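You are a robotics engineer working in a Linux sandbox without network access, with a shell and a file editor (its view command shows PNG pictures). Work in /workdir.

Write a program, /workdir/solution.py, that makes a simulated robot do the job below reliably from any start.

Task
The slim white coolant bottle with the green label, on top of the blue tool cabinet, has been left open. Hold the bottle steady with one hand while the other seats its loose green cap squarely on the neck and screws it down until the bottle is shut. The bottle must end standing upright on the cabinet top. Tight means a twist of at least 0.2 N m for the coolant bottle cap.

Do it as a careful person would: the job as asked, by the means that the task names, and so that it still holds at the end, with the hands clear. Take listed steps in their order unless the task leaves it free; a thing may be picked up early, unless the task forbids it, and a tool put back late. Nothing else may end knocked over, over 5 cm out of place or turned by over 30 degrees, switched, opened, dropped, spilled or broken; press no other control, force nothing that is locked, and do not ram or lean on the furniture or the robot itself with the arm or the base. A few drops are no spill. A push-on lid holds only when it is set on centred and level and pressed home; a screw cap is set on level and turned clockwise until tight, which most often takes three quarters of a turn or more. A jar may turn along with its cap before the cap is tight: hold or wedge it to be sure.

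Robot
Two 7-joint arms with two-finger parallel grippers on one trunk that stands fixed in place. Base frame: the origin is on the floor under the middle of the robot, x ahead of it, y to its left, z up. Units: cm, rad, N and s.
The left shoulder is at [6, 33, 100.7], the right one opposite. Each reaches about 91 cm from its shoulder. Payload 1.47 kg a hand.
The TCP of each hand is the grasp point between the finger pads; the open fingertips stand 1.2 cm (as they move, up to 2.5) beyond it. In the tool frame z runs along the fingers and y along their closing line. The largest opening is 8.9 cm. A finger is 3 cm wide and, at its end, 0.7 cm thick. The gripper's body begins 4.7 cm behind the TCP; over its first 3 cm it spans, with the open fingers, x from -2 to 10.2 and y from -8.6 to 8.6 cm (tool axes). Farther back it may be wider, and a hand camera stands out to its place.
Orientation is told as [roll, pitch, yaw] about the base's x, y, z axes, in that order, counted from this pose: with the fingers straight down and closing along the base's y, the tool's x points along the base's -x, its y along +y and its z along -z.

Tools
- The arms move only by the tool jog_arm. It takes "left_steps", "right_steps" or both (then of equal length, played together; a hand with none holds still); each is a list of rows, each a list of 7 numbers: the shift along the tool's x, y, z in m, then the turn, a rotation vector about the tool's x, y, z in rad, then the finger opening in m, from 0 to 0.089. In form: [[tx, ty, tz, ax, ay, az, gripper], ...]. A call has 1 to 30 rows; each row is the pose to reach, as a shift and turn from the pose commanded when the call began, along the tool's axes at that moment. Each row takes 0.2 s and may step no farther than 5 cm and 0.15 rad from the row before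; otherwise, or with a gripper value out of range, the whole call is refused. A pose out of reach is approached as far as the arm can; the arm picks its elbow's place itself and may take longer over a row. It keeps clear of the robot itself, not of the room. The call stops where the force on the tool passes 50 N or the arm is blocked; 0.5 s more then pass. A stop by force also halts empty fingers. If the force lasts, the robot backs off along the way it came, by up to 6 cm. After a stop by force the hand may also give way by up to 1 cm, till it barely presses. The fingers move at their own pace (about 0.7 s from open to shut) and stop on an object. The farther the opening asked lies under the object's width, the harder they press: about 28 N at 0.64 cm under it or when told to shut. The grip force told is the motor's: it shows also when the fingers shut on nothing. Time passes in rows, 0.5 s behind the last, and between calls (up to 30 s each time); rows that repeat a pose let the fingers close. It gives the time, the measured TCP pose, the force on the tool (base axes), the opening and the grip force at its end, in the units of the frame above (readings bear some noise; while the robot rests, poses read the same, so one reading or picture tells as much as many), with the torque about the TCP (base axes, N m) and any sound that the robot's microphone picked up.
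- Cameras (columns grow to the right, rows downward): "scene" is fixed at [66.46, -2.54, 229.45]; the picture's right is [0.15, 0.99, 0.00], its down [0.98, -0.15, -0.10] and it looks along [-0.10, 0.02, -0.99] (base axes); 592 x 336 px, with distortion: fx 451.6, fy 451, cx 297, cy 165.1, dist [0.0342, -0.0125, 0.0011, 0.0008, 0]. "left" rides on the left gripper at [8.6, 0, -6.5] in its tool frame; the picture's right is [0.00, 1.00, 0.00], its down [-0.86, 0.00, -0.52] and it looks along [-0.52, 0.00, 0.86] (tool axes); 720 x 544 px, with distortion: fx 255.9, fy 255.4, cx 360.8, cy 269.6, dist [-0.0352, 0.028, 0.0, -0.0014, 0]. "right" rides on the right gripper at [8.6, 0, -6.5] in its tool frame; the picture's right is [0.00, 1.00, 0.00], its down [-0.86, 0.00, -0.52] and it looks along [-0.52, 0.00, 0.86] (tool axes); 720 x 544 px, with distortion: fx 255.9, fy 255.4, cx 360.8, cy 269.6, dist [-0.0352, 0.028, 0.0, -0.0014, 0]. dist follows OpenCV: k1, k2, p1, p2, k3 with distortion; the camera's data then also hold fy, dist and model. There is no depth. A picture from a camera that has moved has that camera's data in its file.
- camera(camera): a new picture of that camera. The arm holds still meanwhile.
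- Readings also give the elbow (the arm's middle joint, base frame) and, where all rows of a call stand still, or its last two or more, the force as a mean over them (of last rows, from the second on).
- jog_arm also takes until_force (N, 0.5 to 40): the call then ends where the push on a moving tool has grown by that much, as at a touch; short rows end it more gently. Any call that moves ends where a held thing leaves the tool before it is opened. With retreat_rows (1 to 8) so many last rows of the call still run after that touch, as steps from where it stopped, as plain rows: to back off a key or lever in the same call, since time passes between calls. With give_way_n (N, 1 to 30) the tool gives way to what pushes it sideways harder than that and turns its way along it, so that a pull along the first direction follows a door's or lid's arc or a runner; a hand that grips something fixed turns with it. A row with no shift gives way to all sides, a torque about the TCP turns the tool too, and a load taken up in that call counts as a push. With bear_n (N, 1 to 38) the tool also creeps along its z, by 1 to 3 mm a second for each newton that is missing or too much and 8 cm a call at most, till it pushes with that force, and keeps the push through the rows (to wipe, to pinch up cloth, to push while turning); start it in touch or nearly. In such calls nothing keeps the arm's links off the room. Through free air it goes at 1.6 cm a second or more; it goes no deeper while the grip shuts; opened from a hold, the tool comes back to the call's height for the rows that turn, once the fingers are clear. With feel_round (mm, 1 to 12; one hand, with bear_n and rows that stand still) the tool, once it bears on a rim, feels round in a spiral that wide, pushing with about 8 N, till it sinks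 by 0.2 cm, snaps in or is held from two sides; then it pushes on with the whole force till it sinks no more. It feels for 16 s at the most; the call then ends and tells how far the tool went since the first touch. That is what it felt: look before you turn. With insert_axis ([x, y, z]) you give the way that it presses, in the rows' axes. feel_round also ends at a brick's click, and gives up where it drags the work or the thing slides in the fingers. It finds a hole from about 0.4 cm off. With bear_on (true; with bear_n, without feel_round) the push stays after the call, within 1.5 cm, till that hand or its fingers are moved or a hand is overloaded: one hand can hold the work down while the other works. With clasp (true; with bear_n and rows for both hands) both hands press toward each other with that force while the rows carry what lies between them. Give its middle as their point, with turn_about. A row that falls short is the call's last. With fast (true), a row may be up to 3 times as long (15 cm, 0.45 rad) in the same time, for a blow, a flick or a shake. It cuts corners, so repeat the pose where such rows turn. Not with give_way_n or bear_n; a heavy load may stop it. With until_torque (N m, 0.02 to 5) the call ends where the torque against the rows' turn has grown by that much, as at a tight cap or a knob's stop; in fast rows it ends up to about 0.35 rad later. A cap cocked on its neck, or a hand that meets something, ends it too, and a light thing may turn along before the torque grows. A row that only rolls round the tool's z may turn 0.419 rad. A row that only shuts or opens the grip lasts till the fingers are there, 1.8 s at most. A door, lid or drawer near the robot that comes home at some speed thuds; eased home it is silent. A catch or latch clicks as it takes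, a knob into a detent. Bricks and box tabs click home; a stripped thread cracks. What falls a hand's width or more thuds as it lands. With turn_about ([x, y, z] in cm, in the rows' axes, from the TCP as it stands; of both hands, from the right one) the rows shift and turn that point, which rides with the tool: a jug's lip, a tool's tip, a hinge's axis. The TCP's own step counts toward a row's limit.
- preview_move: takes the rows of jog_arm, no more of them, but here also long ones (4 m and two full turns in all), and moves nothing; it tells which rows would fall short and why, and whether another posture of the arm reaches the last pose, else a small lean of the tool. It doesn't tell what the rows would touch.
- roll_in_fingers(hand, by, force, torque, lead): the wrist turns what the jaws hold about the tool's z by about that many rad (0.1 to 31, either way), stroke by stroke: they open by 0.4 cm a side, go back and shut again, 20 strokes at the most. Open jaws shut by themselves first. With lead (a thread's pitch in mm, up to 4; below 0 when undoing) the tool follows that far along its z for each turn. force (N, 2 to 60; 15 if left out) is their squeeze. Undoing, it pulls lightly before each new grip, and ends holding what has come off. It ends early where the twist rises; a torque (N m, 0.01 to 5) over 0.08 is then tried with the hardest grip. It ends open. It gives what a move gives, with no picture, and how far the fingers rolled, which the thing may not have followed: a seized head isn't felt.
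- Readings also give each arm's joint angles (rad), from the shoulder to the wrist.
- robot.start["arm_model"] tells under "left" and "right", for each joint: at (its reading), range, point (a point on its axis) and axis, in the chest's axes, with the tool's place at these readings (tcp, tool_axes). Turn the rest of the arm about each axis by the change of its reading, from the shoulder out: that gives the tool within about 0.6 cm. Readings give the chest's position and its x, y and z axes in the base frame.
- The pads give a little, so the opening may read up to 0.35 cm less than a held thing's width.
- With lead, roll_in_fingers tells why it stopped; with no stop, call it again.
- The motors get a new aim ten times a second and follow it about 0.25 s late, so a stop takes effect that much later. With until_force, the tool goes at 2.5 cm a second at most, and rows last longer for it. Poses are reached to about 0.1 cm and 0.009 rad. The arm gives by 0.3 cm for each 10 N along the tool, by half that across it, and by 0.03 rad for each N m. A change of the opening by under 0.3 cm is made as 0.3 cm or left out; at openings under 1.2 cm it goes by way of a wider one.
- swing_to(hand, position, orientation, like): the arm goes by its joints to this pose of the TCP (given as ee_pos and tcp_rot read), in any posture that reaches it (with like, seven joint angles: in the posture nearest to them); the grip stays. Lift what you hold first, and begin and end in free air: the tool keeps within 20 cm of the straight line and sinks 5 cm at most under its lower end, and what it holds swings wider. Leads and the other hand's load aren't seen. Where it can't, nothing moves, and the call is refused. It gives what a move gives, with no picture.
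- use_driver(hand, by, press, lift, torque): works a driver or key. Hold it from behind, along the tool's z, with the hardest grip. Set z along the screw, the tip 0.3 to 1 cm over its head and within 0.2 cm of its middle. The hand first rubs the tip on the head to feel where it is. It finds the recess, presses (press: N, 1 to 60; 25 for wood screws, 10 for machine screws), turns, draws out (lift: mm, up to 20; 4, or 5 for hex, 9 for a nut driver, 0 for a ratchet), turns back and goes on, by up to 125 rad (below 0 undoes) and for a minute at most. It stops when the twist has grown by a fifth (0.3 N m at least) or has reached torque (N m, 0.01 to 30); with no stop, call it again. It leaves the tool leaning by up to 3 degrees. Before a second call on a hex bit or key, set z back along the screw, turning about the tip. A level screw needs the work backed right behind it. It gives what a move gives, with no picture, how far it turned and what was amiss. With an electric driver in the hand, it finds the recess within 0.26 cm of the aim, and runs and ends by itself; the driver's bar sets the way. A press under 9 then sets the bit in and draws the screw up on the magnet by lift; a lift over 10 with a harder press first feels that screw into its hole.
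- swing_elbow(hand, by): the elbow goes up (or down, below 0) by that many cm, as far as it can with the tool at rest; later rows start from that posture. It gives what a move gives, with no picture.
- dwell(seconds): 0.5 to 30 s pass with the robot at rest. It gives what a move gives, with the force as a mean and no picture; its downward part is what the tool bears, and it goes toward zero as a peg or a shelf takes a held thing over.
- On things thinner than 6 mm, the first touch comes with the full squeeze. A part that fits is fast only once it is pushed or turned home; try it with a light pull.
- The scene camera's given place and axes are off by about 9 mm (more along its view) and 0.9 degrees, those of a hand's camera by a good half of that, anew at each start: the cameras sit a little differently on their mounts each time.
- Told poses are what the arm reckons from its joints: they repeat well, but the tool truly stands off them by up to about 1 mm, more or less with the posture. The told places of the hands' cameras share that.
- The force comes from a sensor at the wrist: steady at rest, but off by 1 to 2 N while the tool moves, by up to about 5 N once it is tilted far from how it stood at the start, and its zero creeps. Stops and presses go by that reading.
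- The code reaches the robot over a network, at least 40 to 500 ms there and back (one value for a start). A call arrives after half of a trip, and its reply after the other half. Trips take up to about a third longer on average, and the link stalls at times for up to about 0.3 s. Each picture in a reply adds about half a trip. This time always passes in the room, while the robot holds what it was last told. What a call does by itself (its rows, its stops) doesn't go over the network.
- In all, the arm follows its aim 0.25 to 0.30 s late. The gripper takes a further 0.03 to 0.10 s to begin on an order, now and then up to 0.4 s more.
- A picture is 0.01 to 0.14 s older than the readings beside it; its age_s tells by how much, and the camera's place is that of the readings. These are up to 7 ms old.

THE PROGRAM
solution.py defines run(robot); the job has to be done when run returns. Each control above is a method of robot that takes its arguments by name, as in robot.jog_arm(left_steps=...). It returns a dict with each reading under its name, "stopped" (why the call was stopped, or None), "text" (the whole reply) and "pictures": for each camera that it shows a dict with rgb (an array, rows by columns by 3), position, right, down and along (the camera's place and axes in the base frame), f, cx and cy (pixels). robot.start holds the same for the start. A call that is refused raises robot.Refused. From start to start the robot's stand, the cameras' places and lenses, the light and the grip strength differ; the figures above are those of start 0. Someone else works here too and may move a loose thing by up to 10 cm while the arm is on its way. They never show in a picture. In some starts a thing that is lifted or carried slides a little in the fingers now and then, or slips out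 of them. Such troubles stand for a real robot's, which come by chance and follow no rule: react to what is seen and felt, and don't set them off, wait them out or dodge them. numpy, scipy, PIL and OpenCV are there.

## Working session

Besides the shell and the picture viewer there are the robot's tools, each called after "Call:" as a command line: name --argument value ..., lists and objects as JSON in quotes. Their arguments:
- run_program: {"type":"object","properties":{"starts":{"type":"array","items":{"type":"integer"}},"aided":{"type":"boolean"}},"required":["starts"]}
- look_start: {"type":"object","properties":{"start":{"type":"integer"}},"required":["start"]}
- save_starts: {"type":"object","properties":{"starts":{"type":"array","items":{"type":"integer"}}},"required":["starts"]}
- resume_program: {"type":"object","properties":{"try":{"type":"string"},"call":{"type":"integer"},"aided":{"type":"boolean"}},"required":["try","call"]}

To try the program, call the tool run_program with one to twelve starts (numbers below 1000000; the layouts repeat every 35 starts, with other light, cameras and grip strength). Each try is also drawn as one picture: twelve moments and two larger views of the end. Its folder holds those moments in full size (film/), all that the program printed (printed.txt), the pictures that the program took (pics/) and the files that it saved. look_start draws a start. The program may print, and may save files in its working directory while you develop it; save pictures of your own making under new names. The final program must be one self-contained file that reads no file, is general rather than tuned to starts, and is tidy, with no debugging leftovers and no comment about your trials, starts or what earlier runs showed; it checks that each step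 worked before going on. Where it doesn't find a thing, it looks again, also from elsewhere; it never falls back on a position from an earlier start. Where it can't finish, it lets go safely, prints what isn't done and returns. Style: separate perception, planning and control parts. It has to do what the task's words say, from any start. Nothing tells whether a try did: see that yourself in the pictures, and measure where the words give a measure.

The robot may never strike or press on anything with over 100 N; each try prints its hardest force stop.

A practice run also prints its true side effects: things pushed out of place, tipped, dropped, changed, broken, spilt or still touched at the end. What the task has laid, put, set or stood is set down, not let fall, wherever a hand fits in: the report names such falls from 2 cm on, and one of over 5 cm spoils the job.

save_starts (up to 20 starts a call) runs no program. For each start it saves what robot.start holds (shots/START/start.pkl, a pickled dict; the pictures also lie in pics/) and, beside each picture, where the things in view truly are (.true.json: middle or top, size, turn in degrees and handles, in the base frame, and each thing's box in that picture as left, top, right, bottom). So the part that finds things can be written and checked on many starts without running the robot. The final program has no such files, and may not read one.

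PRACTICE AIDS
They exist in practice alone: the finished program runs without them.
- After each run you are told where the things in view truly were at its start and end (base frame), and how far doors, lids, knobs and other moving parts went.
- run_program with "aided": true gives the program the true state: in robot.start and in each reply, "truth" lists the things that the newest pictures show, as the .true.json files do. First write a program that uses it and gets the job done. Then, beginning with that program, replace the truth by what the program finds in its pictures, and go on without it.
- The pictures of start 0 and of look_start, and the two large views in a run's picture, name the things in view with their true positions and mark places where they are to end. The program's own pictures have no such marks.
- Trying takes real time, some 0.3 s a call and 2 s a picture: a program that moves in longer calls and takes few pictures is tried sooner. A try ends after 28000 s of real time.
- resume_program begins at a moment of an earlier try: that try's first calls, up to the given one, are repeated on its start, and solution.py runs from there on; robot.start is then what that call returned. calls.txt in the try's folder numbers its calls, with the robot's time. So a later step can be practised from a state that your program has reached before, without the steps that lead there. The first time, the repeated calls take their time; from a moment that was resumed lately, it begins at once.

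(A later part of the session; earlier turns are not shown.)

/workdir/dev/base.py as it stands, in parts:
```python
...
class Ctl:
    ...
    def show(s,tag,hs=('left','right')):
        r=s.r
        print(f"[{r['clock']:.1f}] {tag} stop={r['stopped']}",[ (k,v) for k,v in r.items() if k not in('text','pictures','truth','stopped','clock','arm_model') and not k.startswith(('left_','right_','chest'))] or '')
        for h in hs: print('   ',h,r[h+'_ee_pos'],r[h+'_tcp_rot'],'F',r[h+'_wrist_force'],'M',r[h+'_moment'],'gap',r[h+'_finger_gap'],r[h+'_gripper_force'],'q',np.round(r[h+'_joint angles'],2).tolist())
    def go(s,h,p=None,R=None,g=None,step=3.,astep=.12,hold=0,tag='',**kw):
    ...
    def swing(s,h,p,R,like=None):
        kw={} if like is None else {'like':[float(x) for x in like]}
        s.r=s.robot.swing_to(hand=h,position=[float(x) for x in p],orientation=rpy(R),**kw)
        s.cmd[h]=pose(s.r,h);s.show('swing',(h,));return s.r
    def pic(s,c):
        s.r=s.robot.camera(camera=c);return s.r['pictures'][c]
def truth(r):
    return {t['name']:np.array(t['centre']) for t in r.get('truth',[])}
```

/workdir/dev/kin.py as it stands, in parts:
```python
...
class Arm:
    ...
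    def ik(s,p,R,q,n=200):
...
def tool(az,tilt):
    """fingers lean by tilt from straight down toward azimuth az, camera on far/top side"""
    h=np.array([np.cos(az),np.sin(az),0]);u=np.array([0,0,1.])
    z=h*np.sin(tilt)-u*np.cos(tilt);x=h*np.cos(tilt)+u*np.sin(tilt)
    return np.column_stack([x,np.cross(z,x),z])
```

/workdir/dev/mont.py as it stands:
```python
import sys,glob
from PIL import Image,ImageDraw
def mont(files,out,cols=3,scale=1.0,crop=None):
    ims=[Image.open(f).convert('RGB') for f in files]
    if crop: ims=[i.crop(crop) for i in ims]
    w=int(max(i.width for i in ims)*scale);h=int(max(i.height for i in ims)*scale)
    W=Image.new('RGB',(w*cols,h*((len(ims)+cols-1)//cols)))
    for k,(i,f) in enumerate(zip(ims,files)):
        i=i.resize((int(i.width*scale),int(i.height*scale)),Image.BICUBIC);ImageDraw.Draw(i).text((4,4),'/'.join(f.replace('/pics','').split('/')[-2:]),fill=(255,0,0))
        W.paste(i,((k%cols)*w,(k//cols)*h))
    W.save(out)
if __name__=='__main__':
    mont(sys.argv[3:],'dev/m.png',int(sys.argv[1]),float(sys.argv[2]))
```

View /workdir/dev/m.png

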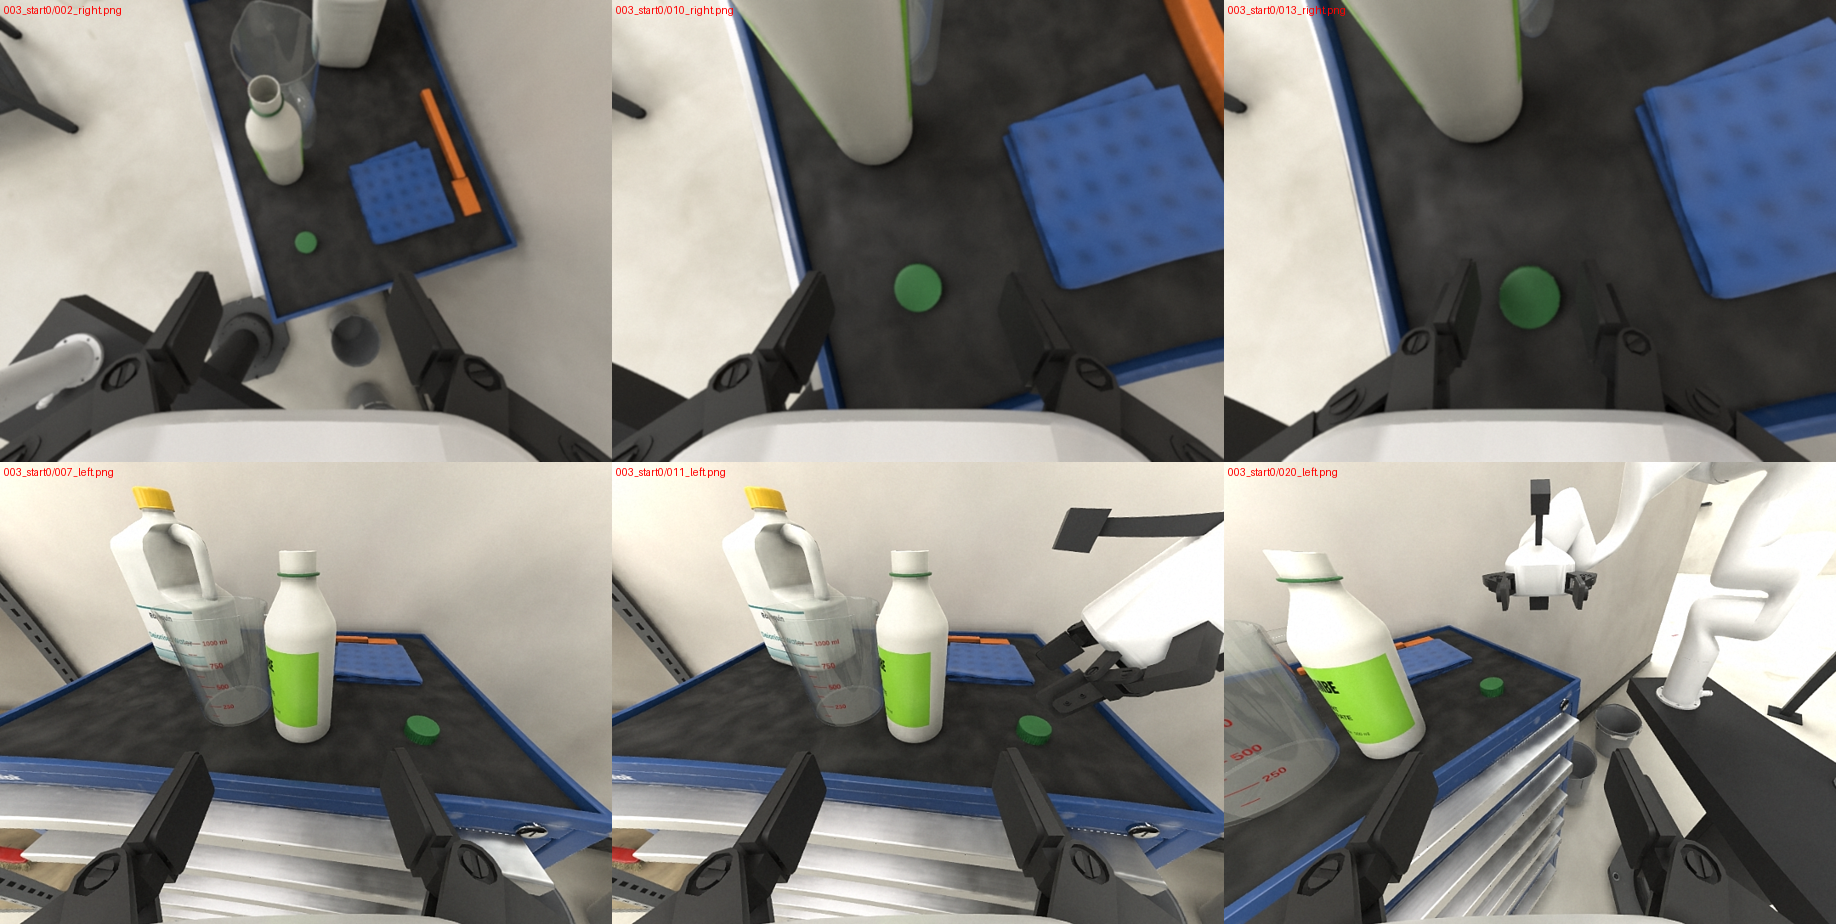

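```bash
cd /workdir; python3 - <<'EOF'
import re
s=open('dev/base.py').read()
s=s.replace("k.startswith(('left_','right_','chest'))","k.startswith(('left','right','chest'))")
s+='''
def tr(r,names=('coolant bottle','coolant bottle cap')):
    print('    T',[(t['name'][8:],t['centre'],t['yaw'],t['tilt']) for t in r.get('truth',[]) if t['name'] in names])
'''
open('dev/base.py','w').write(s)
EOF
cat > dev/e2.py <<'EOF'
U=np.array([0,0,1.])
def hv(az): return np.array([np.cos(az),np.sin(az),0])
def run(robot):
    c=Ctl(robot);T=truth(robot.start);rad=np.radians
    b=T['coolant bottle'];cap=b+[-10.8,-10.5,-9.1]
    az=rad(28);tl=rad(40)
    Rr=tool(az,tl);Rl=tool(rad(-40),rad(88))
    ar=Arm(robot.start,'right');al=Arm(robot.start,'left')
    q0=ar.at.copy();q0[6]+=np.pi
    p=cap+[0,0,22]-8*Rr[:,2]
    q,e=ar.ik(p,Rr,q0)
    c.swing('right',p,Rr,q);c.pic('right');tr(c.r);cap=truth(c.r)['coolant bottle cap']
    for a,t,off in [(az+rad(35),tl,[-2,-2,9]),(az-rad(35),rad(25),[-2,0,8]),(az,tl,[0,0,5])]:
        c.go('right',cap+off,tool(a,t));c.pic('right');tr(c.r)
    cap=truth(c.r)['coolant bottle cap']
    g=cap-0.33*hv(az)
    c.go('right',g+[0,0,4],g=.05,hold=3);c.pic('right')
    c.go('right',g+[0,0,0.5],step=.15,until_force=4,tag='touch')
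    zt=c.cmd['right'][0][2]
    c.go('right',[g[0],g[1],zt+.5],tag='up');c.pic('right')
    c.go('right',g=0.0,hold=4,tag='close');c.pic('right');tr(c.r)
    pg=c.cmd['right'][0]
    c.go('right',pg+[0,0,3],step=.7,tag='lift');c.pic('right');tr(c.r)
    c.go('right',pg+[-6,-6,26],tag='wait');c.pic('right');tr(c.r)
    b=truth(c.r)['coolant bottle'];g=np.r_[b[:2],104.5]
    p=g-16*Rl[:,2]
    q,e=al.ik(p,Rl,[.4,.6,0,1.9,-.3,-.9,.2])
    c.swing('left',p+[0,0,6],Rl,q);c.go('left',p);c.pic('left');tr(c.r)
    b=truth(c.r)['coolant bottle'];g=np.r_[b[:2],104.5]
    c.go('left',g-8*Rl[:,2]);c.pic('left');tr(c.r)
    b=truth(c.r)['coolant bottle'];g=np.r_[b[:2],104.5]
    c.go('left',g-.3*Rl[:,2],until_force=5,step=1,tag='in');c.pic('left')
    c.go('left',g=0.,hold=4,tag='close');c.pic('left');tr(c.r)
    pl=c.cmd['left'][0]
    c.go('left',pl+[0,0,1],step=.3,hold=3,tag='lift')
    w=np.r_[cap[:2]-b[:2],0]*.8
    c.go('left',pl+[0,0,1]+w,step=1,hold=3,tag='carry')
    c.go('left',pl+[0,0,-.5]+w,step=.1,until_force=4,tag='down');c.pic('left');tr(c.r);c.pic('scene')
    b=truth(c.r)['coolant bottle'];top=b+[0,0,9.9]
    off=pg-(cap-[0,0,.8])
    c.go('right',top+off+[0,0,3]-5*hv(az));c.pic('right');tr(c.r)
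    c.go('right',top+off+[0,0,.7]-4.5*hv(az));c.pic('right');tr(c.r)
    c.go('right',top+off+[0,0,.7]);c.pic('right');tr(c.r)
    t=truth(c.r);d=t['coolant bottle']-t['coolant bottle cap'];d[2]=0
    c.go('right',top+off+[0,0,.5]+d,hold=3);c.pic('left')
    c.go('right',top+off+[0,0,-1.5]+d,step=.1,until_force=4,tag='seat');c.pic('right');tr(c.r);c.pic('left')
    c.go('right',hold=3);c.show('rest')
EOF
cat dev/kin.py dev/base.py dev/e2.py > solution.py
```

```text
(no output)
```

Call:
run_program --starts '[0]' --aided true

```text
start 0: the program crashed; ended at 54 s after 39 calls; force stops 0; side effects: coolant/cap tipped; coolant/cap on the floor; coolant is still touched; picture: runs/004_start0/film.png
truly, at the start (base frame, cm): coolant bottle middle [70.9, 4.1, 105.9], turned 135.0 degrees; coolant bottle cap middle [60.1, -6.4, 96.8], turned 135.0 degrees
truly, at the end (base frame, cm): coolant bottle middle [62.4, -4.3, 105.9], turned 136.0 degrees; folded cleaning cloth middle [76.7, -17.3, 97.0], turned 135.0 degrees; measuring jug middle [79.9, 7.8, 103.2], turned -125.0 degrees; top tool cabinet drawer middle [78.0, 6.9, 86.3], slid to 0.0 (shut 0.0, open 37.5); mixing paddle middle [88.7, -22.3, 96.6], turned -135.0 degrees; deionised water jug middle [102.5, 7.8, 109.4], turned -155.0 degrees
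truly, parts that move: top tool cabinet drawer slides from 0 (shut) to 375 (open) mm: 0 at the start, 0 to 0 on the way, 0 at the end; second tool cabinet drawer slides from 0 (shut) to 375 (open) mm: 0 at the start, 0 to 0 on the way, 0 at the end; third tool cabinet drawer slides from 0 (shut) to 375 (open) mm: 0 at the start, 0 to 0 on the way, 0 at the end
, -1.58]
    T [('bottle', [70.9, 4.1, 105.9], 135.0, 0)]
[37.0] in stop=None 
    left [70.65, 4.33, 104.46] [0.033, 1.536, 2.476] F [0.2, -2.1, 3.1] M [0.44, 0.48, 0.28] gap 8.89 0.0 q [2.49, -1.43, -1.53, 2.01, 0.18, -0.66, -1.58]
[39.4] close stop=None 
    left [70.61, 4.33, 104.51] [-0.044, 1.536, 2.4] F [-0.1, -2.4, 3.1] M [0.45, 0.45, 0.3] gap 7.07 27.5 q [2.49, -1.43, -1.53, 2.01, 0.18, -0.66, -1.58]
    T [('bottle', [71.0, 4.1, 105.9], 136.0, 0)]
[42.0] lift stop=None 
    left [70.67, 4.31, 105.46] [-0.011, 1.534, 2.435] F [0.1, -2.4, 0.0] M [0.46, 0.5, 0.32] gap 7.07 27.8 q [2.49, -1.4, -1.52, 2.0, 0.2, -0.66, -1.58]
[45.9] carry stop=None 
    left [62.06, -4.05, 105.45] [-0.007, 1.536, 2.436] F [0.1, -2.5, -0.1] M [0.47, 0.5, 0.34] gap 7.07 28.0 q [2.69, -1.41, -1.5, 2.12, 0.2, -0.98, -1.57]
[49.3] down stop=stopped in row 13 (left hand): the force on the tool changed by as much as was asked; the commanded pose now lies on the row's line, as far along as the tool got [('stopped in row 13 (left hand)', "the force on the tool changed by as much as was asked; the commanded pose now lies on the row's line, as far along as the tool got")]
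    left [62.04, -4.06, 104.51] [-0.038, 1.536, 2.405] F [0.3, -2.3, 3.3] M [0.45, 0.44, 0.32] gap 7.07 27.8 q [2.69, -1.43, -1.52, 2.13, 0.17, -0.98, -1.56]
    T [('bottle', [62.4, -4.3, 105.9], 136.0, 0)]
[51.2]  stop=None 
    right [57.73, -6.75, 122.0] [0.004, 0.696, -2.656] F [0.6, 0.2, 0.6] M [-0.07, 0.1, 0.01] gap 0.0 20.4 q [0.67, -0.12, -0.19, 1.75, -0.03, 0.81, 0.0]
    T [('bottle', [62.4, -4.3, 105.9], 136.0, 0)]
[52.5]  stop=None 
    right [58.14, -6.62, 119.77] [0.003, 0.698, -2.656] F [0.7, 0.3, 0.7] M [-0.09, 0.13, 0.0] gap 0.0 19.8 q [0.67, -0.12, -0.19, 1.82, -0.02, 0.74, 0.0]
    T [('bottle', [62.4, -4.3, 105.9], 136.0, 0)]
[54.0]  stop=None 
    right [62.17, -4.5, 119.76] [0.003, 0.698, -2.656] F [0.3, 0.2, 1.1] M [-0.09, 0.1, -0.01] gap 0.0 20.4 q [0.66, 0.04, -0.2, 1.64, 0.03, 0.77, -0.03]
    T [('bottle', [62.4, -4.3, 105.9], 136.0, 0)]
Traceback (most recent call last):
  File "solution.py", line 111, in run
    t=truth(c.r);d=t['coolant bottle']-t['coolant bottle cap'];d[2]=0
                                       ~^^^^^^^^^^^^^^^^^^^^^^
KeyError: 'coolant bottle cap'
```

```bash
cd /workdir; head -42 runs/004_start0/printed.txt | cut -c1-260; P=runs/004_start0/pics; ls $P/*.png | xargs -n1 basename | tr '\n' ' '; python3 dev/mont.py 3 0.7 $(ls $P/*right.png | sed -n 5,10p)
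```

```text
[3.6] swing stop=None 
    right [55.56, -8.84, 124.91] [-0.004, 0.7, -2.653] F [0.4, 0.1, 0.6] M [-0.06, 0.08, 0.01] gap 8.89 0.0 q [0.69, -0.2, -0.21, 1.75, -0.03, 0.89, -0.02]
    T [('bottle', [70.9, 4.1, 105.9], 135.0, 0), ('bottle cap', [60.1, -6.4, 96.8], 135.0, 0)]
[6.0]  stop=None 
    right [58.16, -8.49, 105.85] [0.003, 0.693, -2.042] F [0.7, 0.0, 0.8] M [-0.1, 0.12, 0.05] gap 8.89 0.1 q [0.78, -0.01, -0.48, 2.0, 0.71, 0.76, -1.22]
    T [('bottle', [70.9, 4.1, 105.9], 135.0, 0), ('bottle cap', [60.1, -6.4, 96.8], 135.0, 0)]
[9.3]  stop=None 
    right [58.1, -6.43, 104.83] [0.005, 0.44, 3.02] F [0.5, 0.0, 0.1] M [0.01, 0.05, 0.01] gap 8.89 0.0 q [0.82, 0.1, -0.28, 1.82, -0.31, 0.9, 0.83]
    T [('bottle', [70.9, 4.1, 105.9], 135.0, 0), ('bottle cap', [60.1, -6.4, 96.8], 135.0, 0)]
[11.6]  stop=None 
    right [60.09, -6.5, 101.87] [0.002, 0.697, -2.655] F [0.1, 0.3, 0.8] M [-0.08, 0.07, -0.01] gap 8.89 0.1 q [0.71, 0.04, -0.26, 2.16, 0.09, 0.25, -0.11]
    T [('bottle', [70.9, 4.1, 105.9], 135.0, 0), ('bottle cap', [60.1, -6.4, 96.8], 135.0, 0)]
[13.5]  stop=None 
    right [59.82, -6.68, 100.82] [0.002, 0.695, -2.656] F [0.5, 0.2, 0.8] M [-0.07, 0.12, 0.01] gap 5.02 0.1 q [0.71, 0.04, -0.25, 2.19, 0.1, 0.22, -0.12]
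[18.1] touch stop=stopped in row 18 (right hand): the force on the tool changed by as much as was asked; the commanded pose now lies on the row's line, as far along as the tool got [('stopped in row 18 (right hand)', "the force on the tool changed by as much a
    right [59.79, -6.61, 98.72] [0.002, 0.695, -2.658] F [0.5, 0.2, 1.5] M [-0.06, 0.1, 0.0] gap 5.02 0.0 q [0.7, 0.08, -0.24, 2.21, 0.15, 0.16, -0.15]
[19.1] up stop=None 
    right [59.8, -6.6, 99.23] [0.004, 0.695, -2.656] F [0.2, 0.4, 0.6] M [-0.09, 0.07, -0.03] gap 5.02 0.0 q [0.7, 0.07, -0.24, 2.21, 0.13, 0.18, -0.14]
[21.3] close stop=None 
    right [59.8, -6.6, 99.23] [0.002, 0.695, -2.656] F [0.5, 0.5, 0.5] M [-0.1, 0.1, -0.03] gap 3.72 27.8 q [0.7, 0.07, -0.24, 2.21, 0.14, 0.18, -0.14]
    T [('bottle', [70.9, 4.1, 105.9], 135.0, 0), ('bottle cap', [60.1, -6.4, 96.8], 135.0, 0)]
[23.4] lift stop=None 
    right [59.78, -6.6, 102.25] [0.002, 0.694, -2.658] F [0.5, 0.4, 0.1] M [-0.06, 0.07, -0.01] gap 3.72 27.2 q [0.7, 0.02, -0.25, 2.17, 0.08, 0.26, -0.09]
    T [('bottle', [70.9, 4.1, 105.9], 135.0, 0), ('bottle cap', [60.1, -6.4, 99.8], 135.0, 0)]
[25.6] wait stop=stopped in row 7 (right hand): the held thing left the tool; the commanded pose is now the measured one [('heard', 'thud'), ('stopped in row 7 (right hand)', 'the held thing left the tool; the commanded pose is now the measured one')]
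    right [55.79, -10.61, 117.57] [0.003, 0.698, -2.655] F [0.6, 0.2, 0.4] M [-0.06, 0.1, 0.0] gap 0.0 20.1 q [0.66, -0.26, -0.22, 2.01, -0.03, 0.69, -0.04]
    T [('bottle', [70.9, 4.1, 105.9], 135.0, 0)]
[29.8] swing stop=None 
    left [58.61, 14.34, 111.03] [0.054, 1.54, 2.499] F [0.2, -2.6, 2.9] M [0.44, 0.46, 0.34] gap 8.89 0.1 q [1.96, -1.3, -1.26, 2.52, 0.39, -0.68, -1.53]
[31.0]  stop=None 
    left [58.65, 14.36, 105.02] [0.026, 1.536, 2.468] F [0.1, -2.5, 3.1] M [0.45, 0.5, 0.34] gap 8.89 0.0 q [2.0, -1.46, -1.41, 2.57, 0.24, -0.74, -1.59]
    T [('bottle', [70.9, 4.1, 105.9], 135.0, 0)]
[32.8]  stop=None 
    left [64.8, 9.31, 104.75] [0.005, 1.536, 2.449] F [0.4, -2.4, 3.0] M [0.44, 0.49, 0.3] gap 8.89 0.0 q [2.26, -1.43, -1.48, 2.3, 0.19, -0.72, -1.58]
    T [('bottle', [70.9, 4.1, 105.9], 135.0, 0)]
[37.0] in stop=None 
    left [70.65, 4.33, 104.46] [0.033, 1.536, 2.476] F [0.2, -2.1, 3.1] M [0.44, 0.48, 0.28] gap 8.89 0.0 q [2.49, -1.43, -1.53, 2.01, 0.18, -0.66, -1.58]
[39.4] close stop=None 
    left [70.61, 4.33, 104.51] [-0.044, 1.536, 2.4] F [-0.1, -2.4, 3.1] M [0.45, 0.45, 0.3] gap 7.07 27.5 q [2.49, -1.43, -1.53, 2.01, 0.18, -0.66, -1.58]
    T [('bottle', [71.0, 4.1, 105.9], 136.0, 0)]
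[42.0] lift stop=None 
    left [70.67, 4.31, 105.46] [-0.011, 1.534, 2.435] F [0.1, -2.4, 0.0] M [0.46, 0.5, 0.32] gap 7.07 27.8 q [2.49, -1.4, -1.52, 2.0, 0.2, -0.66, -1.58]
000_left.png 000_right.png 000_scene.png 002_right.png 005_right.png 007_right.png 010_right.png 012_right.png 016_right.png 018_right.png 021_right.png 023_right.png 027_left.png 029_left.png 032_left.png 034_left.png 040_left.png 041_scene.png 043_right.png 045_right.png 047_right.png 
```

View /workdir/dev/m.png

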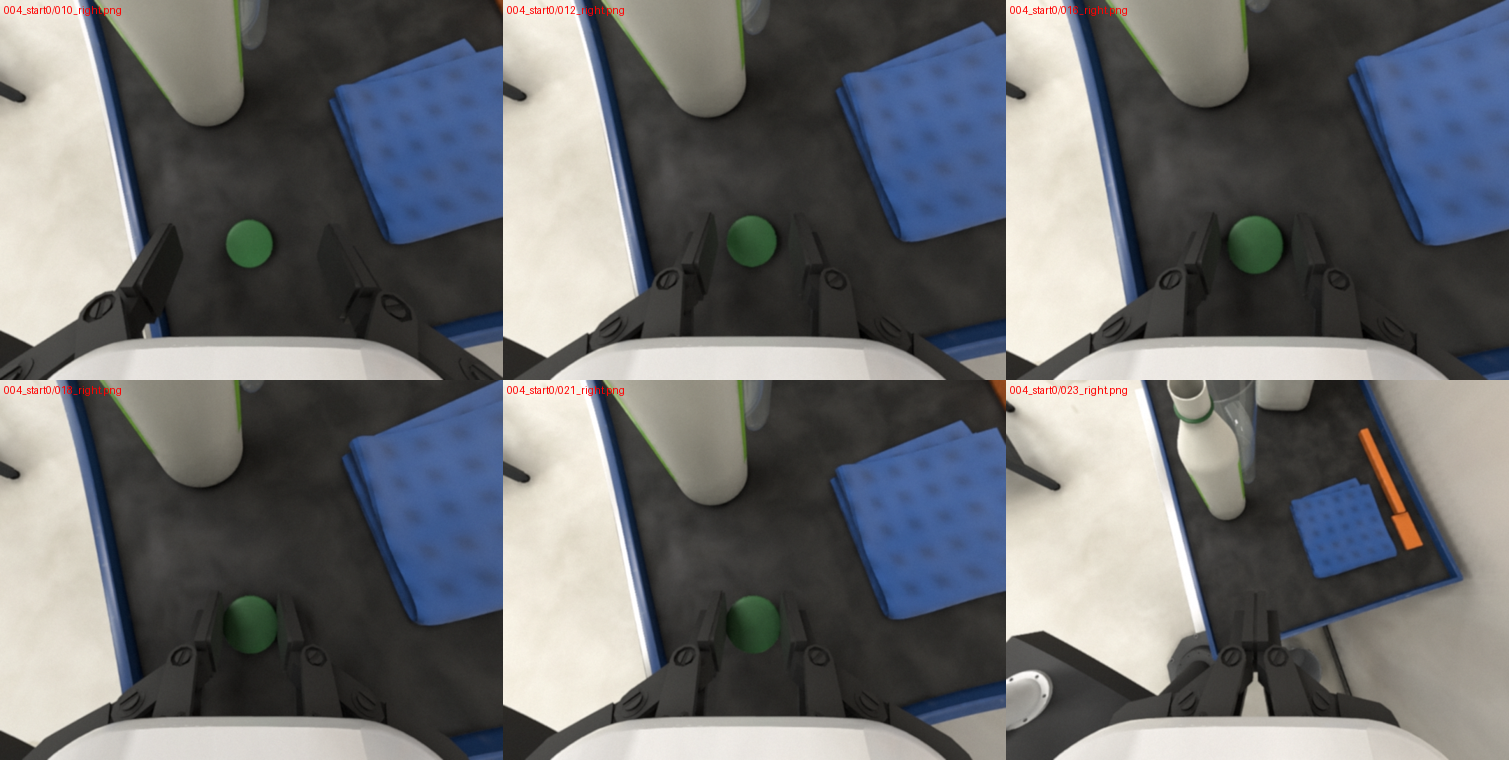

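```bash
cd /workdir; sed -i "s/stop={r\['stopped'\]}\"/stop={(r['stopped'] or '')[:70]}\"/; s/k.startswith(('left','right','chest'))/k.startswith(('left','right','chest','stopped'))/" dev/base.py
cat > dev/e3.py <<'EOF'
U=np.array([0,0,1.])
def hv(az): return np.array([np.cos(az),np.sin(az),0])
def run(robot):
    c=Ctl(robot);T=truth(robot.start);rad=np.radians
    b=T['coolant bottle'];cap=b+[-10.8,-10.5,-9.1]
    az=rad(28);tl=rad(40)
    Rr=tool(az,tl)
    ar=Arm(robot.start,'right')
    q0=ar.at.copy();q0[6]+=np.pi
    p=cap+[0,0,22]-8*Rr[:,2]
    q,e=ar.ik(p,Rr,q0)
    show=c.show;c.show=lambda *a:None
    c.swing('right',p,Rr,q);c.pic('right');tr(c.r);cap=truth(c.r)['coolant bottle cap']
    for k in range(2):
        c.go('right',cap+[0,0,6]);c.pic('right');tr(c.r)
        cap=truth(c.r)['coolant bottle cap']
    g=cap-0.33*hv(az)
    c.go('right',g+[0,0,3],g=.05,hold=3)
    c.go('right',g+[0,0,0.5],step=.15,until_force=4,tag='touch')
    zt=c.cmd['right'][0][2];print('touch',zt)
    c.go('right',[g[0],g[1],zt+.35],tag='up')
    c.go('right',g=0.0,hold=4,tag='close');c.pic('right');tr(c.r)
    pg=c.cmd['right'][0]
    for z in (3,25,12,25,3):
        r=c.go('right',pg+[0,0,z],step=2);c.pic('right');print(z,r['clock'],r['right_ee_pos'],r['right_finger_gap'],r['right_gripper_force'],r['stopped']);tr(c.r,['coolant bottle cap'])
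        if r['stopped']:break
    c.pic('scene')
EOF
cat dev/kin.py dev/base.py dev/e3.py > solution.py
```

```text
(no output)
```

Call:
run_program --starts '[0,1,2,3,4,5]' --aided true

```text
start 0: the program ran to its end; ended at 29 s after 22 calls; force stops 0; side effects: coolant/cap is still touched; picture: runs/005_start0/film.png
truly, at the start (base frame, cm): coolant bottle middle [70.9, 4.1, 105.9], turned 135.0 degrees; coolant bottle cap middle [60.1, -6.4, 96.8], turned 135.0 degrees
truly, at the end (base frame, cm): coolant bottle middle [70.9, 4.1, 105.9], turned 135.0 degrees; coolant bottle cap middle [60.1, -6.5, 99.8], turned 132.0 degrees; folded cleaning cloth middle [76.7, -17.3, 97.0], turned 135.0 degrees; measuring jug middle [79.9, 7.8, 103.2], turned -125.0 degrees; top tool cabinet drawer middle [78.0, 6.9, 86.3], slid to 0.0 (shut 0.0, open 37.5); mixing paddle middle [88.7, -22.3, 96.6], turned -135.0 degrees; second tool cabinet drawer middle [78.0, 6.9, 75.5], slid to 0.0 (shut 0.0, open 37.5); third tool cabinet drawer middle [78.0, 6.9, 64.7], slid to 0.0 (shut 0.0, open 37.5)
truly, parts that move: top tool cabinet drawer slides from 0 (shut) to 375 (open) mm: 0 at the start, 0 to 0 on the way, 0 at the end; second tool cabinet drawer slides from 0 (shut) to 375 (open) mm: 0 at the start, 0 to 0 on the way, 0 at the end; third tool cabinet drawer slides from 0 (shut) to 375 (open) mm: 0 at the start, 0 to 0 on the way, 0 at the end
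    T [('bottle', [70.9, 4.1, 105.9], 135.0, 0), ('bottle cap', [60.1, -6.4, 96.8], 135.0, 0)]
    T [('bottle', [70.9, 4.1, 105.9], 135.0, 0), ('bottle cap', [60.1, -6.4, 96.8], 135.0, 0)]
    T [('bottle', [70.9, 4.1, 105.9], 135.0, 0), ('bottle cap', [60.1, -6.4, 96.8], 135.0, 0)]
touch 98.7
    T [('bottle', [70.9, 4.1, 105.9], 135.0, 0), ('bottle cap', [60.1, -6.4, 96.8], 135.0, 0)]
3 16.9 [59.82, -6.63, 102.06] 3.72 28.0 None
    T [('bottle cap', [60.2, -6.4, 99.8], 135.0, 0)]
25 20.2 [59.81, -6.61, 124.01] 3.72 27.8 None
    T [('bottle cap', [60.2, -6.4, 121.8], 135.0, 0)]
12 22.7 [59.83, -6.57, 111.03] 3.72 28.0 None
    T [('bottle cap', [60.1, -6.4, 108.8], 135.0, 0)]
25 25.2 [59.81, -6.62, 123.99] 3.72 27.6 None
    T [('bottle cap', [60.1, -6.5, 121.8], 132.0, 2)]
3 28.5 [59.81, -6.61, 102.03] 3.72 27.9 None
    T [('bottle cap', [60.1, -6.5, 99.8], 132.0, 2)]

start 1: the program ran to its end; ended at 20 s after 18 calls; force stops 0; side effects: coolant/cap tipped; picture: runs/005_start1/film.png
truly, at the start (base frame, cm): coolant bottle middle [78.0, 11.2, 105.9], turned 135.0 degrees
truly, at the end (base frame, cm): coolant bottle middle [78.0, 11.2, 105.9], turned 135.0 degrees; coolant bottle cap middle [68.0, 4.1, 97.9], turned 86.0 degrees; folded cleaning cloth middle [83.8, -10.3, 97.0], turned 135.0 degrees; measuring jug middle [87.0, 14.8, 103.2], turned -125.0 degrees; top tool cabinet drawer middle [85.0, 14.0, 86.3], slid to 0.0 (shut 0.0, open 37.5); mixing paddle middle [95.8, -15.2, 96.6], turned -135.0 degrees; second tool cabinet drawer middle [85.0, 14.0, 75.5], slid to 0.0 (shut 0.0, open 37.5)
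truly, parts that move: top tool cabinet drawer slides from 0 (shut) to 375 (open) mm: 0 at the start, 0 to 0 on the way, 0 at the end; second tool cabinet drawer slides from 0 (shut) to 375 (open) mm: 0 at the start, 0 to 0 on the way, 0 at the end; third tool cabinet drawer slides from 0 (shut) to 375 (open) mm: 0 at the start, 0 to 0 on the way, 0 at the end
    T [('bottle', [78.0, 11.2, 105.9], 135.0, 0), ('bottle cap', [67.2, 0.7, 96.8], 135.0, 0)]
    T [('bottle', [78.0, 11.2, 105.9], 135.0, 0), ('bottle cap', [67.2, 0.7, 96.8], 135.0, 0)]
    T [('bottle', [78.0, 11.2, 105.9], 135.0, 0), ('bottle cap', [67.2, 0.7, 96.8], 135.0, 0)]
touch 98.7
    T [('bottle', [78.0, 11.2, 105.9], 135.0, 0), ('bottle cap', [67.2, 0.7, 96.8], 135.0, 0)]
3 15.0 [66.93, 0.55, 102.11] 3.71 27.7 None
    T [('bottle cap', [67.2, 0.7, 99.9], 135.0, 0)]
25 18.1 [66.99, 0.58, 123.99] 3.71 27.2 None
    T [('bottle cap', [67.2, 0.7, 121.8], 135.0, 0)]
12 19.9 [66.97, 0.55, 113.79] 2.11 2.3 stopped in row 6 (right hand): the held thing left the tool; the commanded pose is now the measured one
    T [('bottle cap', [67.7, 4.0, 97.9], 86.0, 90)]

start 2: the program ran to its end; ended at 28 s after 22 calls; force stops 0; side effects: coolant/cap is still touched; picture: runs/005_start2/film.png
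truly, at the start (base frame, cm): coolant bottle middle [74.4, 7.6, 105.9], turned 135.0 degrees
truly, at the end (base frame, cm): coolant bottle middle [74.4, 7.6, 105.9], turned 135.0 degrees; coolant bottle cap middle [63.6, -2.8, 99.9], turned 135.0 degrees; folded cleaning cloth middle [80.3, -13.8, 97.0], turned 135.0 degrees; measuring jug middle [83.4, 11.3, 103.2], turned -125.0 degrees; top tool cabinet drawer middle [81.5, 10.4, 86.3], slid to 0.0 (shut 0.0, open 37.5); mixing paddle middle [92.3, -18.7, 96.6], turned -135.0 degrees; second tool cabinet drawer middle [81.5, 10.4, 75.5], slid to 0.0 (shut 0.0, open 37.5); third tool cabinet drawer middle [81.5, 10.4, 64.7], slid to 0.0 (shut 0.0, open 37.5)
truly, parts that move: top tool cabinet drawer slides from 0 (shut) to 375 (open) mm: 0 at the start, 0 to 0 on the way, 0 at the end; second tool cabinet drawer slides from 0 (shut) to 375 (open) mm: 0 at the start, 0 to 0 on the way, 0 at the end; third tool cabinet drawer slides from 0 (shut) to 375 (open) mm: 0 at the start, 0 to 0 on the way, 0 at the end
    T [('bottle', [74.4, 7.6, 105.9], 135.0, 0), ('bottle cap', [63.6, -2.8, 96.8], 135.0, 0)]
    T [('bottle', [74.4, 7.6, 105.9], 135.0, 0), ('bottle cap', [63.6, -2.8, 96.8], 135.0, 0)]
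    T [('bottle', [74.4, 7.6, 105.9], 135.0, 0), ('bottle cap', [63.6, -2.8, 96.8], 135.0, 0)]
touch 98.78
    T [('bottle', [74.4, 7.6, 105.9], 135.0, 0), ('bottle cap', [63.6, -2.8, 96.8], 135.0, 0)]
3 16.2 [63.37, -2.94, 102.17] 3.72 25.3 None
    T [('bottle cap', [63.6, -2.8, 99.9], 135.0, 0)]
25 19.5 [63.41, -2.94, 124.08] 3.72 25.0 None
    T [('bottle cap', [63.6, -2.7, 121.8], 135.0, 0)]
12 21.8 [63.34, -2.96, 111.06] 3.72 25.2 None
    T [('bottle cap', [63.5, -2.8, 108.8], 135.0, 0)]
25 24.1 [63.31, -2.97, 124.11] 3.72 25.3 None
    T [('bottle cap', [63.5, -2.8, 121.8], 135.0, 0)]
3 27.3 [63.4, -2.96, 102.14] 3.72 24.6 None
    T [('bottle cap', [63.6, -2.8, 99.8], 135.0, 0)]

start 3: the program ran to its end; ended at 27 s after 22 calls; force stops 0; side effects: coolant/cap is still touched; picture: runs/005_start3/film.png
truly, at the start (base frame, cm): coolant bottle middle [70.9, 4.1, 105.9], turned 135.0 degrees; coolant bottle cap middle [60.1, -6.4, 96.8], turned 135.0 degrees
truly, at the end (base frame, cm): coolant bottle middle [70.9, 4.1, 105.9], turned 135.0 degrees; coolant bottle cap middle [60.1, -6.3, 99.9], turned 135.0 degrees; folded cleaning cloth middle [76.7, -17.3, 97.0], turned 135.0 degrees; measuring jug middle [79.9, 7.8, 103.2], turned -125.0 degrees; top tool cabinet drawer middle [78.0, 6.9, 86.3], slid to 0.0 (shut 0.0, open 37.5); mixing paddle middle [88.7, -22.3, 96.6], turned -135.0 degrees; second tool cabinet drawer middle [78.0, 6.9, 75.5], slid to 0.0 (shut 0.0, open 37.5); third tool cabinet drawer middle [78.0, 6.9, 64.7], slid to 0.0 (shut 0.0, open 37.5)
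truly, parts that move: top tool cabinet drawer slides from 0 (shut) to 375 (open) mm: 0 at the start, 0 to 0 on the way, 0 at the end; second tool cabinet drawer slides from 0 (shut) to 375 (open) mm: 0 at the start, 0 to 0 on the way, 0 at the end; third tool cabinet drawer slides from 0 (shut) to 375 (open) mm: 0 at the start, 0 to 0 on the way, 0 at the end
    T [('bottle', [70.9, 4.1, 105.9], 135.0, 0), ('bottle cap', [60.1, -6.4, 96.8], 135.0, 0)]
    T [('bottle', [70.9, 4.1, 105.9], 135.0, 0), ('bottle cap', [60.1, -6.4, 96.8], 135.0, 0)]
    T [('bottle', [70.9, 4.1, 105.9], 135.0, 0), ('bottle cap', [60.1, -6.4, 96.8], 135.0, 0)]
touch 98.59
    T [('bottle', [70.9, 4.1, 105.9], 135.0, 0), ('bottle cap', [60.1, -6.4, 96.8], 135.0, 0)]
3 16.1 [59.83, -6.54, 101.97] 3.72 20.8 None
    T [('bottle cap', [60.1, -6.3, 99.9], 135.0, 0)]
25 19.1 [59.84, -6.57, 123.91] 3.72 20.3 None
    T [('bottle cap', [60.1, -6.4, 121.8], 135.0, 0)]
12 21.4 [59.78, -6.57, 110.9] 3.72 21.1 None
    T [('bottle cap', [60.1, -6.4, 108.8], 135.0, 0)]
25 23.6 [59.81, -6.59, 123.93] 3.72 21.1 None
    T [('bottle cap', [60.1, -6.4, 121.9], 135.0, 0)]
3 26.7 [59.81, -6.57, 101.97] 3.72 20.7 None
    T [('bottle cap', [60.1, -6.4, 99.9], 135.0, 0)]

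start 4: the program ran to its end; ended at 30 s after 22 calls; force stops 0; side effects: coolant/cap is still touched; picture: runs/005_start4/film.png
truly, at the start (base frame, cm): coolant bottle middle [78.0, 11.2, 105.9], turned 135.0 degrees
truly, at the end (base frame, cm): coolant bottle middle [78.0, 11.2, 105.9], turned 135.0 degrees; coolant bottle cap middle [67.1, 0.7, 99.8], turned 135.0 degrees; folded cleaning cloth middle [83.8, -10.3, 97.0], turned 135.0 degrees; measuring jug middle [87.0, 14.8, 103.2], turned -125.0 degrees; top tool cabinet drawer middle [85.0, 14.0, 86.3], slid to 0.0 (shut 0.0, open 37.5); mixing paddle middle [95.8, -15.2, 96.6], turned -135.0 degrees; second tool cabinet drawer middle [85.0, 14.0, 75.5], slid to 0.0 (shut 0.0, open 37.5); third tool cabinet drawer middle [85.0, 14.0, 64.7], slid to 0.0 (shut 0.0, open 37.5)
truly, parts that move: top tool cabinet drawer slides from 0 (shut) to 375 (open) mm: 0 at the start, 0 to 0 on the way, 0 at the end; second tool cabinet drawer slides from 0 (shut) to 375 (open) mm: 0 at the start, 0 to 0 on the way, 0 at the end; third tool cabinet drawer slides from 0 (shut) to 375 (open) mm: 0 at the start, 0 to 0 on the way, 0 at the end
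    T [('bottle', [78.0, 11.2, 105.9], 135.0, 0), ('bottle cap', [67.2, 0.7, 96.8], 135.0, 0)]
    T [('bottle', [78.0, 11.2, 105.9], 135.0, 0), ('bottle cap', [67.2, 0.7, 96.8], 135.0, 0)]
    T [('bottle', [78.0, 11.2, 105.9], 135.0, 0), ('bottle cap', [67.2, 0.7, 96.8], 135.0, 0)]
touch 98.68
    T [('bottle', [78.0, 11.2, 105.9], 135.0, 0), ('bottle cap', [67.2, 0.7, 96.8], 135.0, 0)]
3 17.2 [66.89, 0.6, 102.08] 3.73 28.2 None
    T [('bottle cap', [67.1, 0.8, 99.9], 135.0, 0)]
25 20.7 [66.88, 0.51, 124.0] 3.73 28.1 None
    T [('bottle cap', [67.1, 0.7, 121.8], 135.0, 0)]
12 23.2 [66.84, 0.6, 111.06] 3.73 27.9 None
    T [('bottle cap', [67.1, 0.7, 108.9], 135.0, 0)]
25 25.9 [66.88, 0.59, 124.0] 3.73 28.0 None
    T [('bottle cap', [67.1, 0.7, 121.8], 135.0, 0)]
3 29.2 [66.91, 0.57, 102.01] 3.73 28.0 None
    T [('bottle cap', [67.1, 0.8, 99.8], 135.0, 0)]

start 5: the program ran to its end; ended at 30 s after 22 calls; force stops 0; side effects: coolant/cap is still touched; picture: runs/005_start5/film.png
truly, at the start (base frame, cm): coolant bottle middle [74.4, 7.6, 105.9], turned 135.0 degrees
truly, at the end (base frame, cm): coolant bottle middle [74.4, 7.6, 105.9], turned 135.0 degrees; coolant bottle cap middle [63.6, -2.9, 99.9], turned 135.0 degrees; folded cleaning cloth middle [80.3, -13.8, 97.0], turned 135.0 degrees; measuring jug middle [83.4, 11.3, 103.2], turned -125.0 degrees; top tool cabinet drawer middle [81.5, 10.4, 86.3], slid to 0.0 (shut 0.0, open 37.5); mixing paddle middle [92.3, -18.7, 96.6], turned -135.0 degrees; second tool cabinet drawer middle [81.5, 10.4, 75.5], slid to 0.0 (shut 0.0, open 37.5); third tool cabinet drawer middle [81.5, 10.4, 64.7], slid to 0.0 (shut 0.0, open 37.5)
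truly, parts that move: top tool cabinet drawer slides from 0 (shut) to 375 (open) mm: 0 at the start, 0 to 0 on the way, 0 at the end; second tool cabinet drawer slides from 0 (shut) to 375 (open) mm: 0 at the start, 0 to 0 on the way, 0 at the end; third tool cabinet drawer slides from 0 (shut) to 375 (open) mm: 0 at the start, 0 to 0 on the way, 0 at the end
    T [('bottle', [74.4, 7.6, 105.9], 135.0, 0), ('bottle cap', [63.6, -2.8, 96.8], 135.0, 0)]
    T [('bottle', [74.4, 7.6, 105.9], 135.0, 0), ('bottle cap', [63.6, -2.8, 96.8], 135.0, 0)]
    T [('bottle', [74.4, 7.6, 105.9], 135.0, 0), ('bottle cap', [63.6, -2.8, 96.8], 135.0, 0)]
touch 98.76
    T [('bottle', [74.4, 7.6, 105.9], 135.0, 0), ('bottle cap', [63.6, -2.8, 96.8], 135.0, 0)]
3 17.4 [63.3, -2.99, 102.13] 3.72 19.7 None
    T [('bottle cap', [63.6, -2.8, 99.8], 135.0, 0)]
25 20.8 [63.24, -3.04, 124.07] 3.72 19.6 None
    T [('bottle cap', [63.6, -2.8, 121.9], 135.0, 0)]
12 23.4 [63.25, -3.02, 111.07] 3.72 20.1 None
    T [('bottle cap', [63.6, -2.9, 108.8], 135.0, 0)]
25 25.9 [63.21, -3.04, 124.11] 3.72 20.0 None
    T [('bottle cap', [63.6, -2.9, 121.9], 135.0, 0)]
3 29.3 [63.26, -3.07, 102.14] 3.72 19.9 None
    T [('bottle cap', [63.6, -2.9, 99.9], 135.0, 0)]
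```

```bash
cd /workdir; cat >> dev/base.py <<'EOF'
import builtins
_log=open('log.txt','w')
def print(*a,**k): builtins.print(*a,file=_log,flush=True)
EOF
cat > dev/e4.py <<'EOF'
U=np.array([0,0,1.])
def hv(az): return np.array([np.cos(az),np.sin(az),0])
def run(robot):
    c=Ctl(robot);T=truth(robot.start);rad=np.radians
    b=T['coolant bottle'];cap=b+[-10.8,-10.5,-9.1]
    az=rad(28);tl=rad(12)
    Rr=tool(az,rad(30))
    ar=Arm(robot.start,'right')
    q0=ar.at.copy();q0[6]+=np.pi
    p=cap+[0,0,22]-8*Rr[:,2]
    q,e=ar.ik(p,Rr,q0)
    show=c.show;c.show=lambda *a:None
    c.swing('right',p,Rr,q);c.pic('right');tr(c.r);cap=truth(c.r)['coolant bottle cap']
    for k in range(2):
        c.go('right',cap+[-2,-1,6],tool(az,tl));c.pic('right');tr(c.r)
        cap=truth(c.r)['coolant bottle cap']
    g=cap-0.33*hv(az)
    c.go('right',g+[0,0,3],g=.05,hold=3)
    c.go('right',g+[0,0,0.5],step=.15,until_force=4,tag='touch')
    zt=c.cmd['right'][0][2];print('touch',zt)
    c.go('right',[g[0],g[1],zt+.25],tag='up')
    c.go('right',g=0.0,hold=4,tag='close');c.pic('right');tr(c.r)
    pg=c.cmd['right'][0];cap=truth(c.r)['coolant bottle cap']
    for z in (3,10,20,10,20,10,20,10,20,10,3):
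        r=c.go('right',pg+[-z*.3,-z*.1,z],step=2);c.pic('right')
        t=[t for t in c.r['truth'] if t['name'].endswith('cap')]
        print(z,r['clock'],r['right_finger_gap'],r['right_gripper_force'],(r['stopped'] or '')[:50],[(np.round(np.array(t['centre'])-r['right_ee_pos']-cap+pg,1).tolist(),t['yaw'],t['tilt']) for t in t])
        if r['stopped']:
            c.go('right',hold=10);c.pic('right');tr(c.r);break
EOF
cat dev/kin.py dev/base.py dev/e4.py > solution.py
```

```text
(no output)
```

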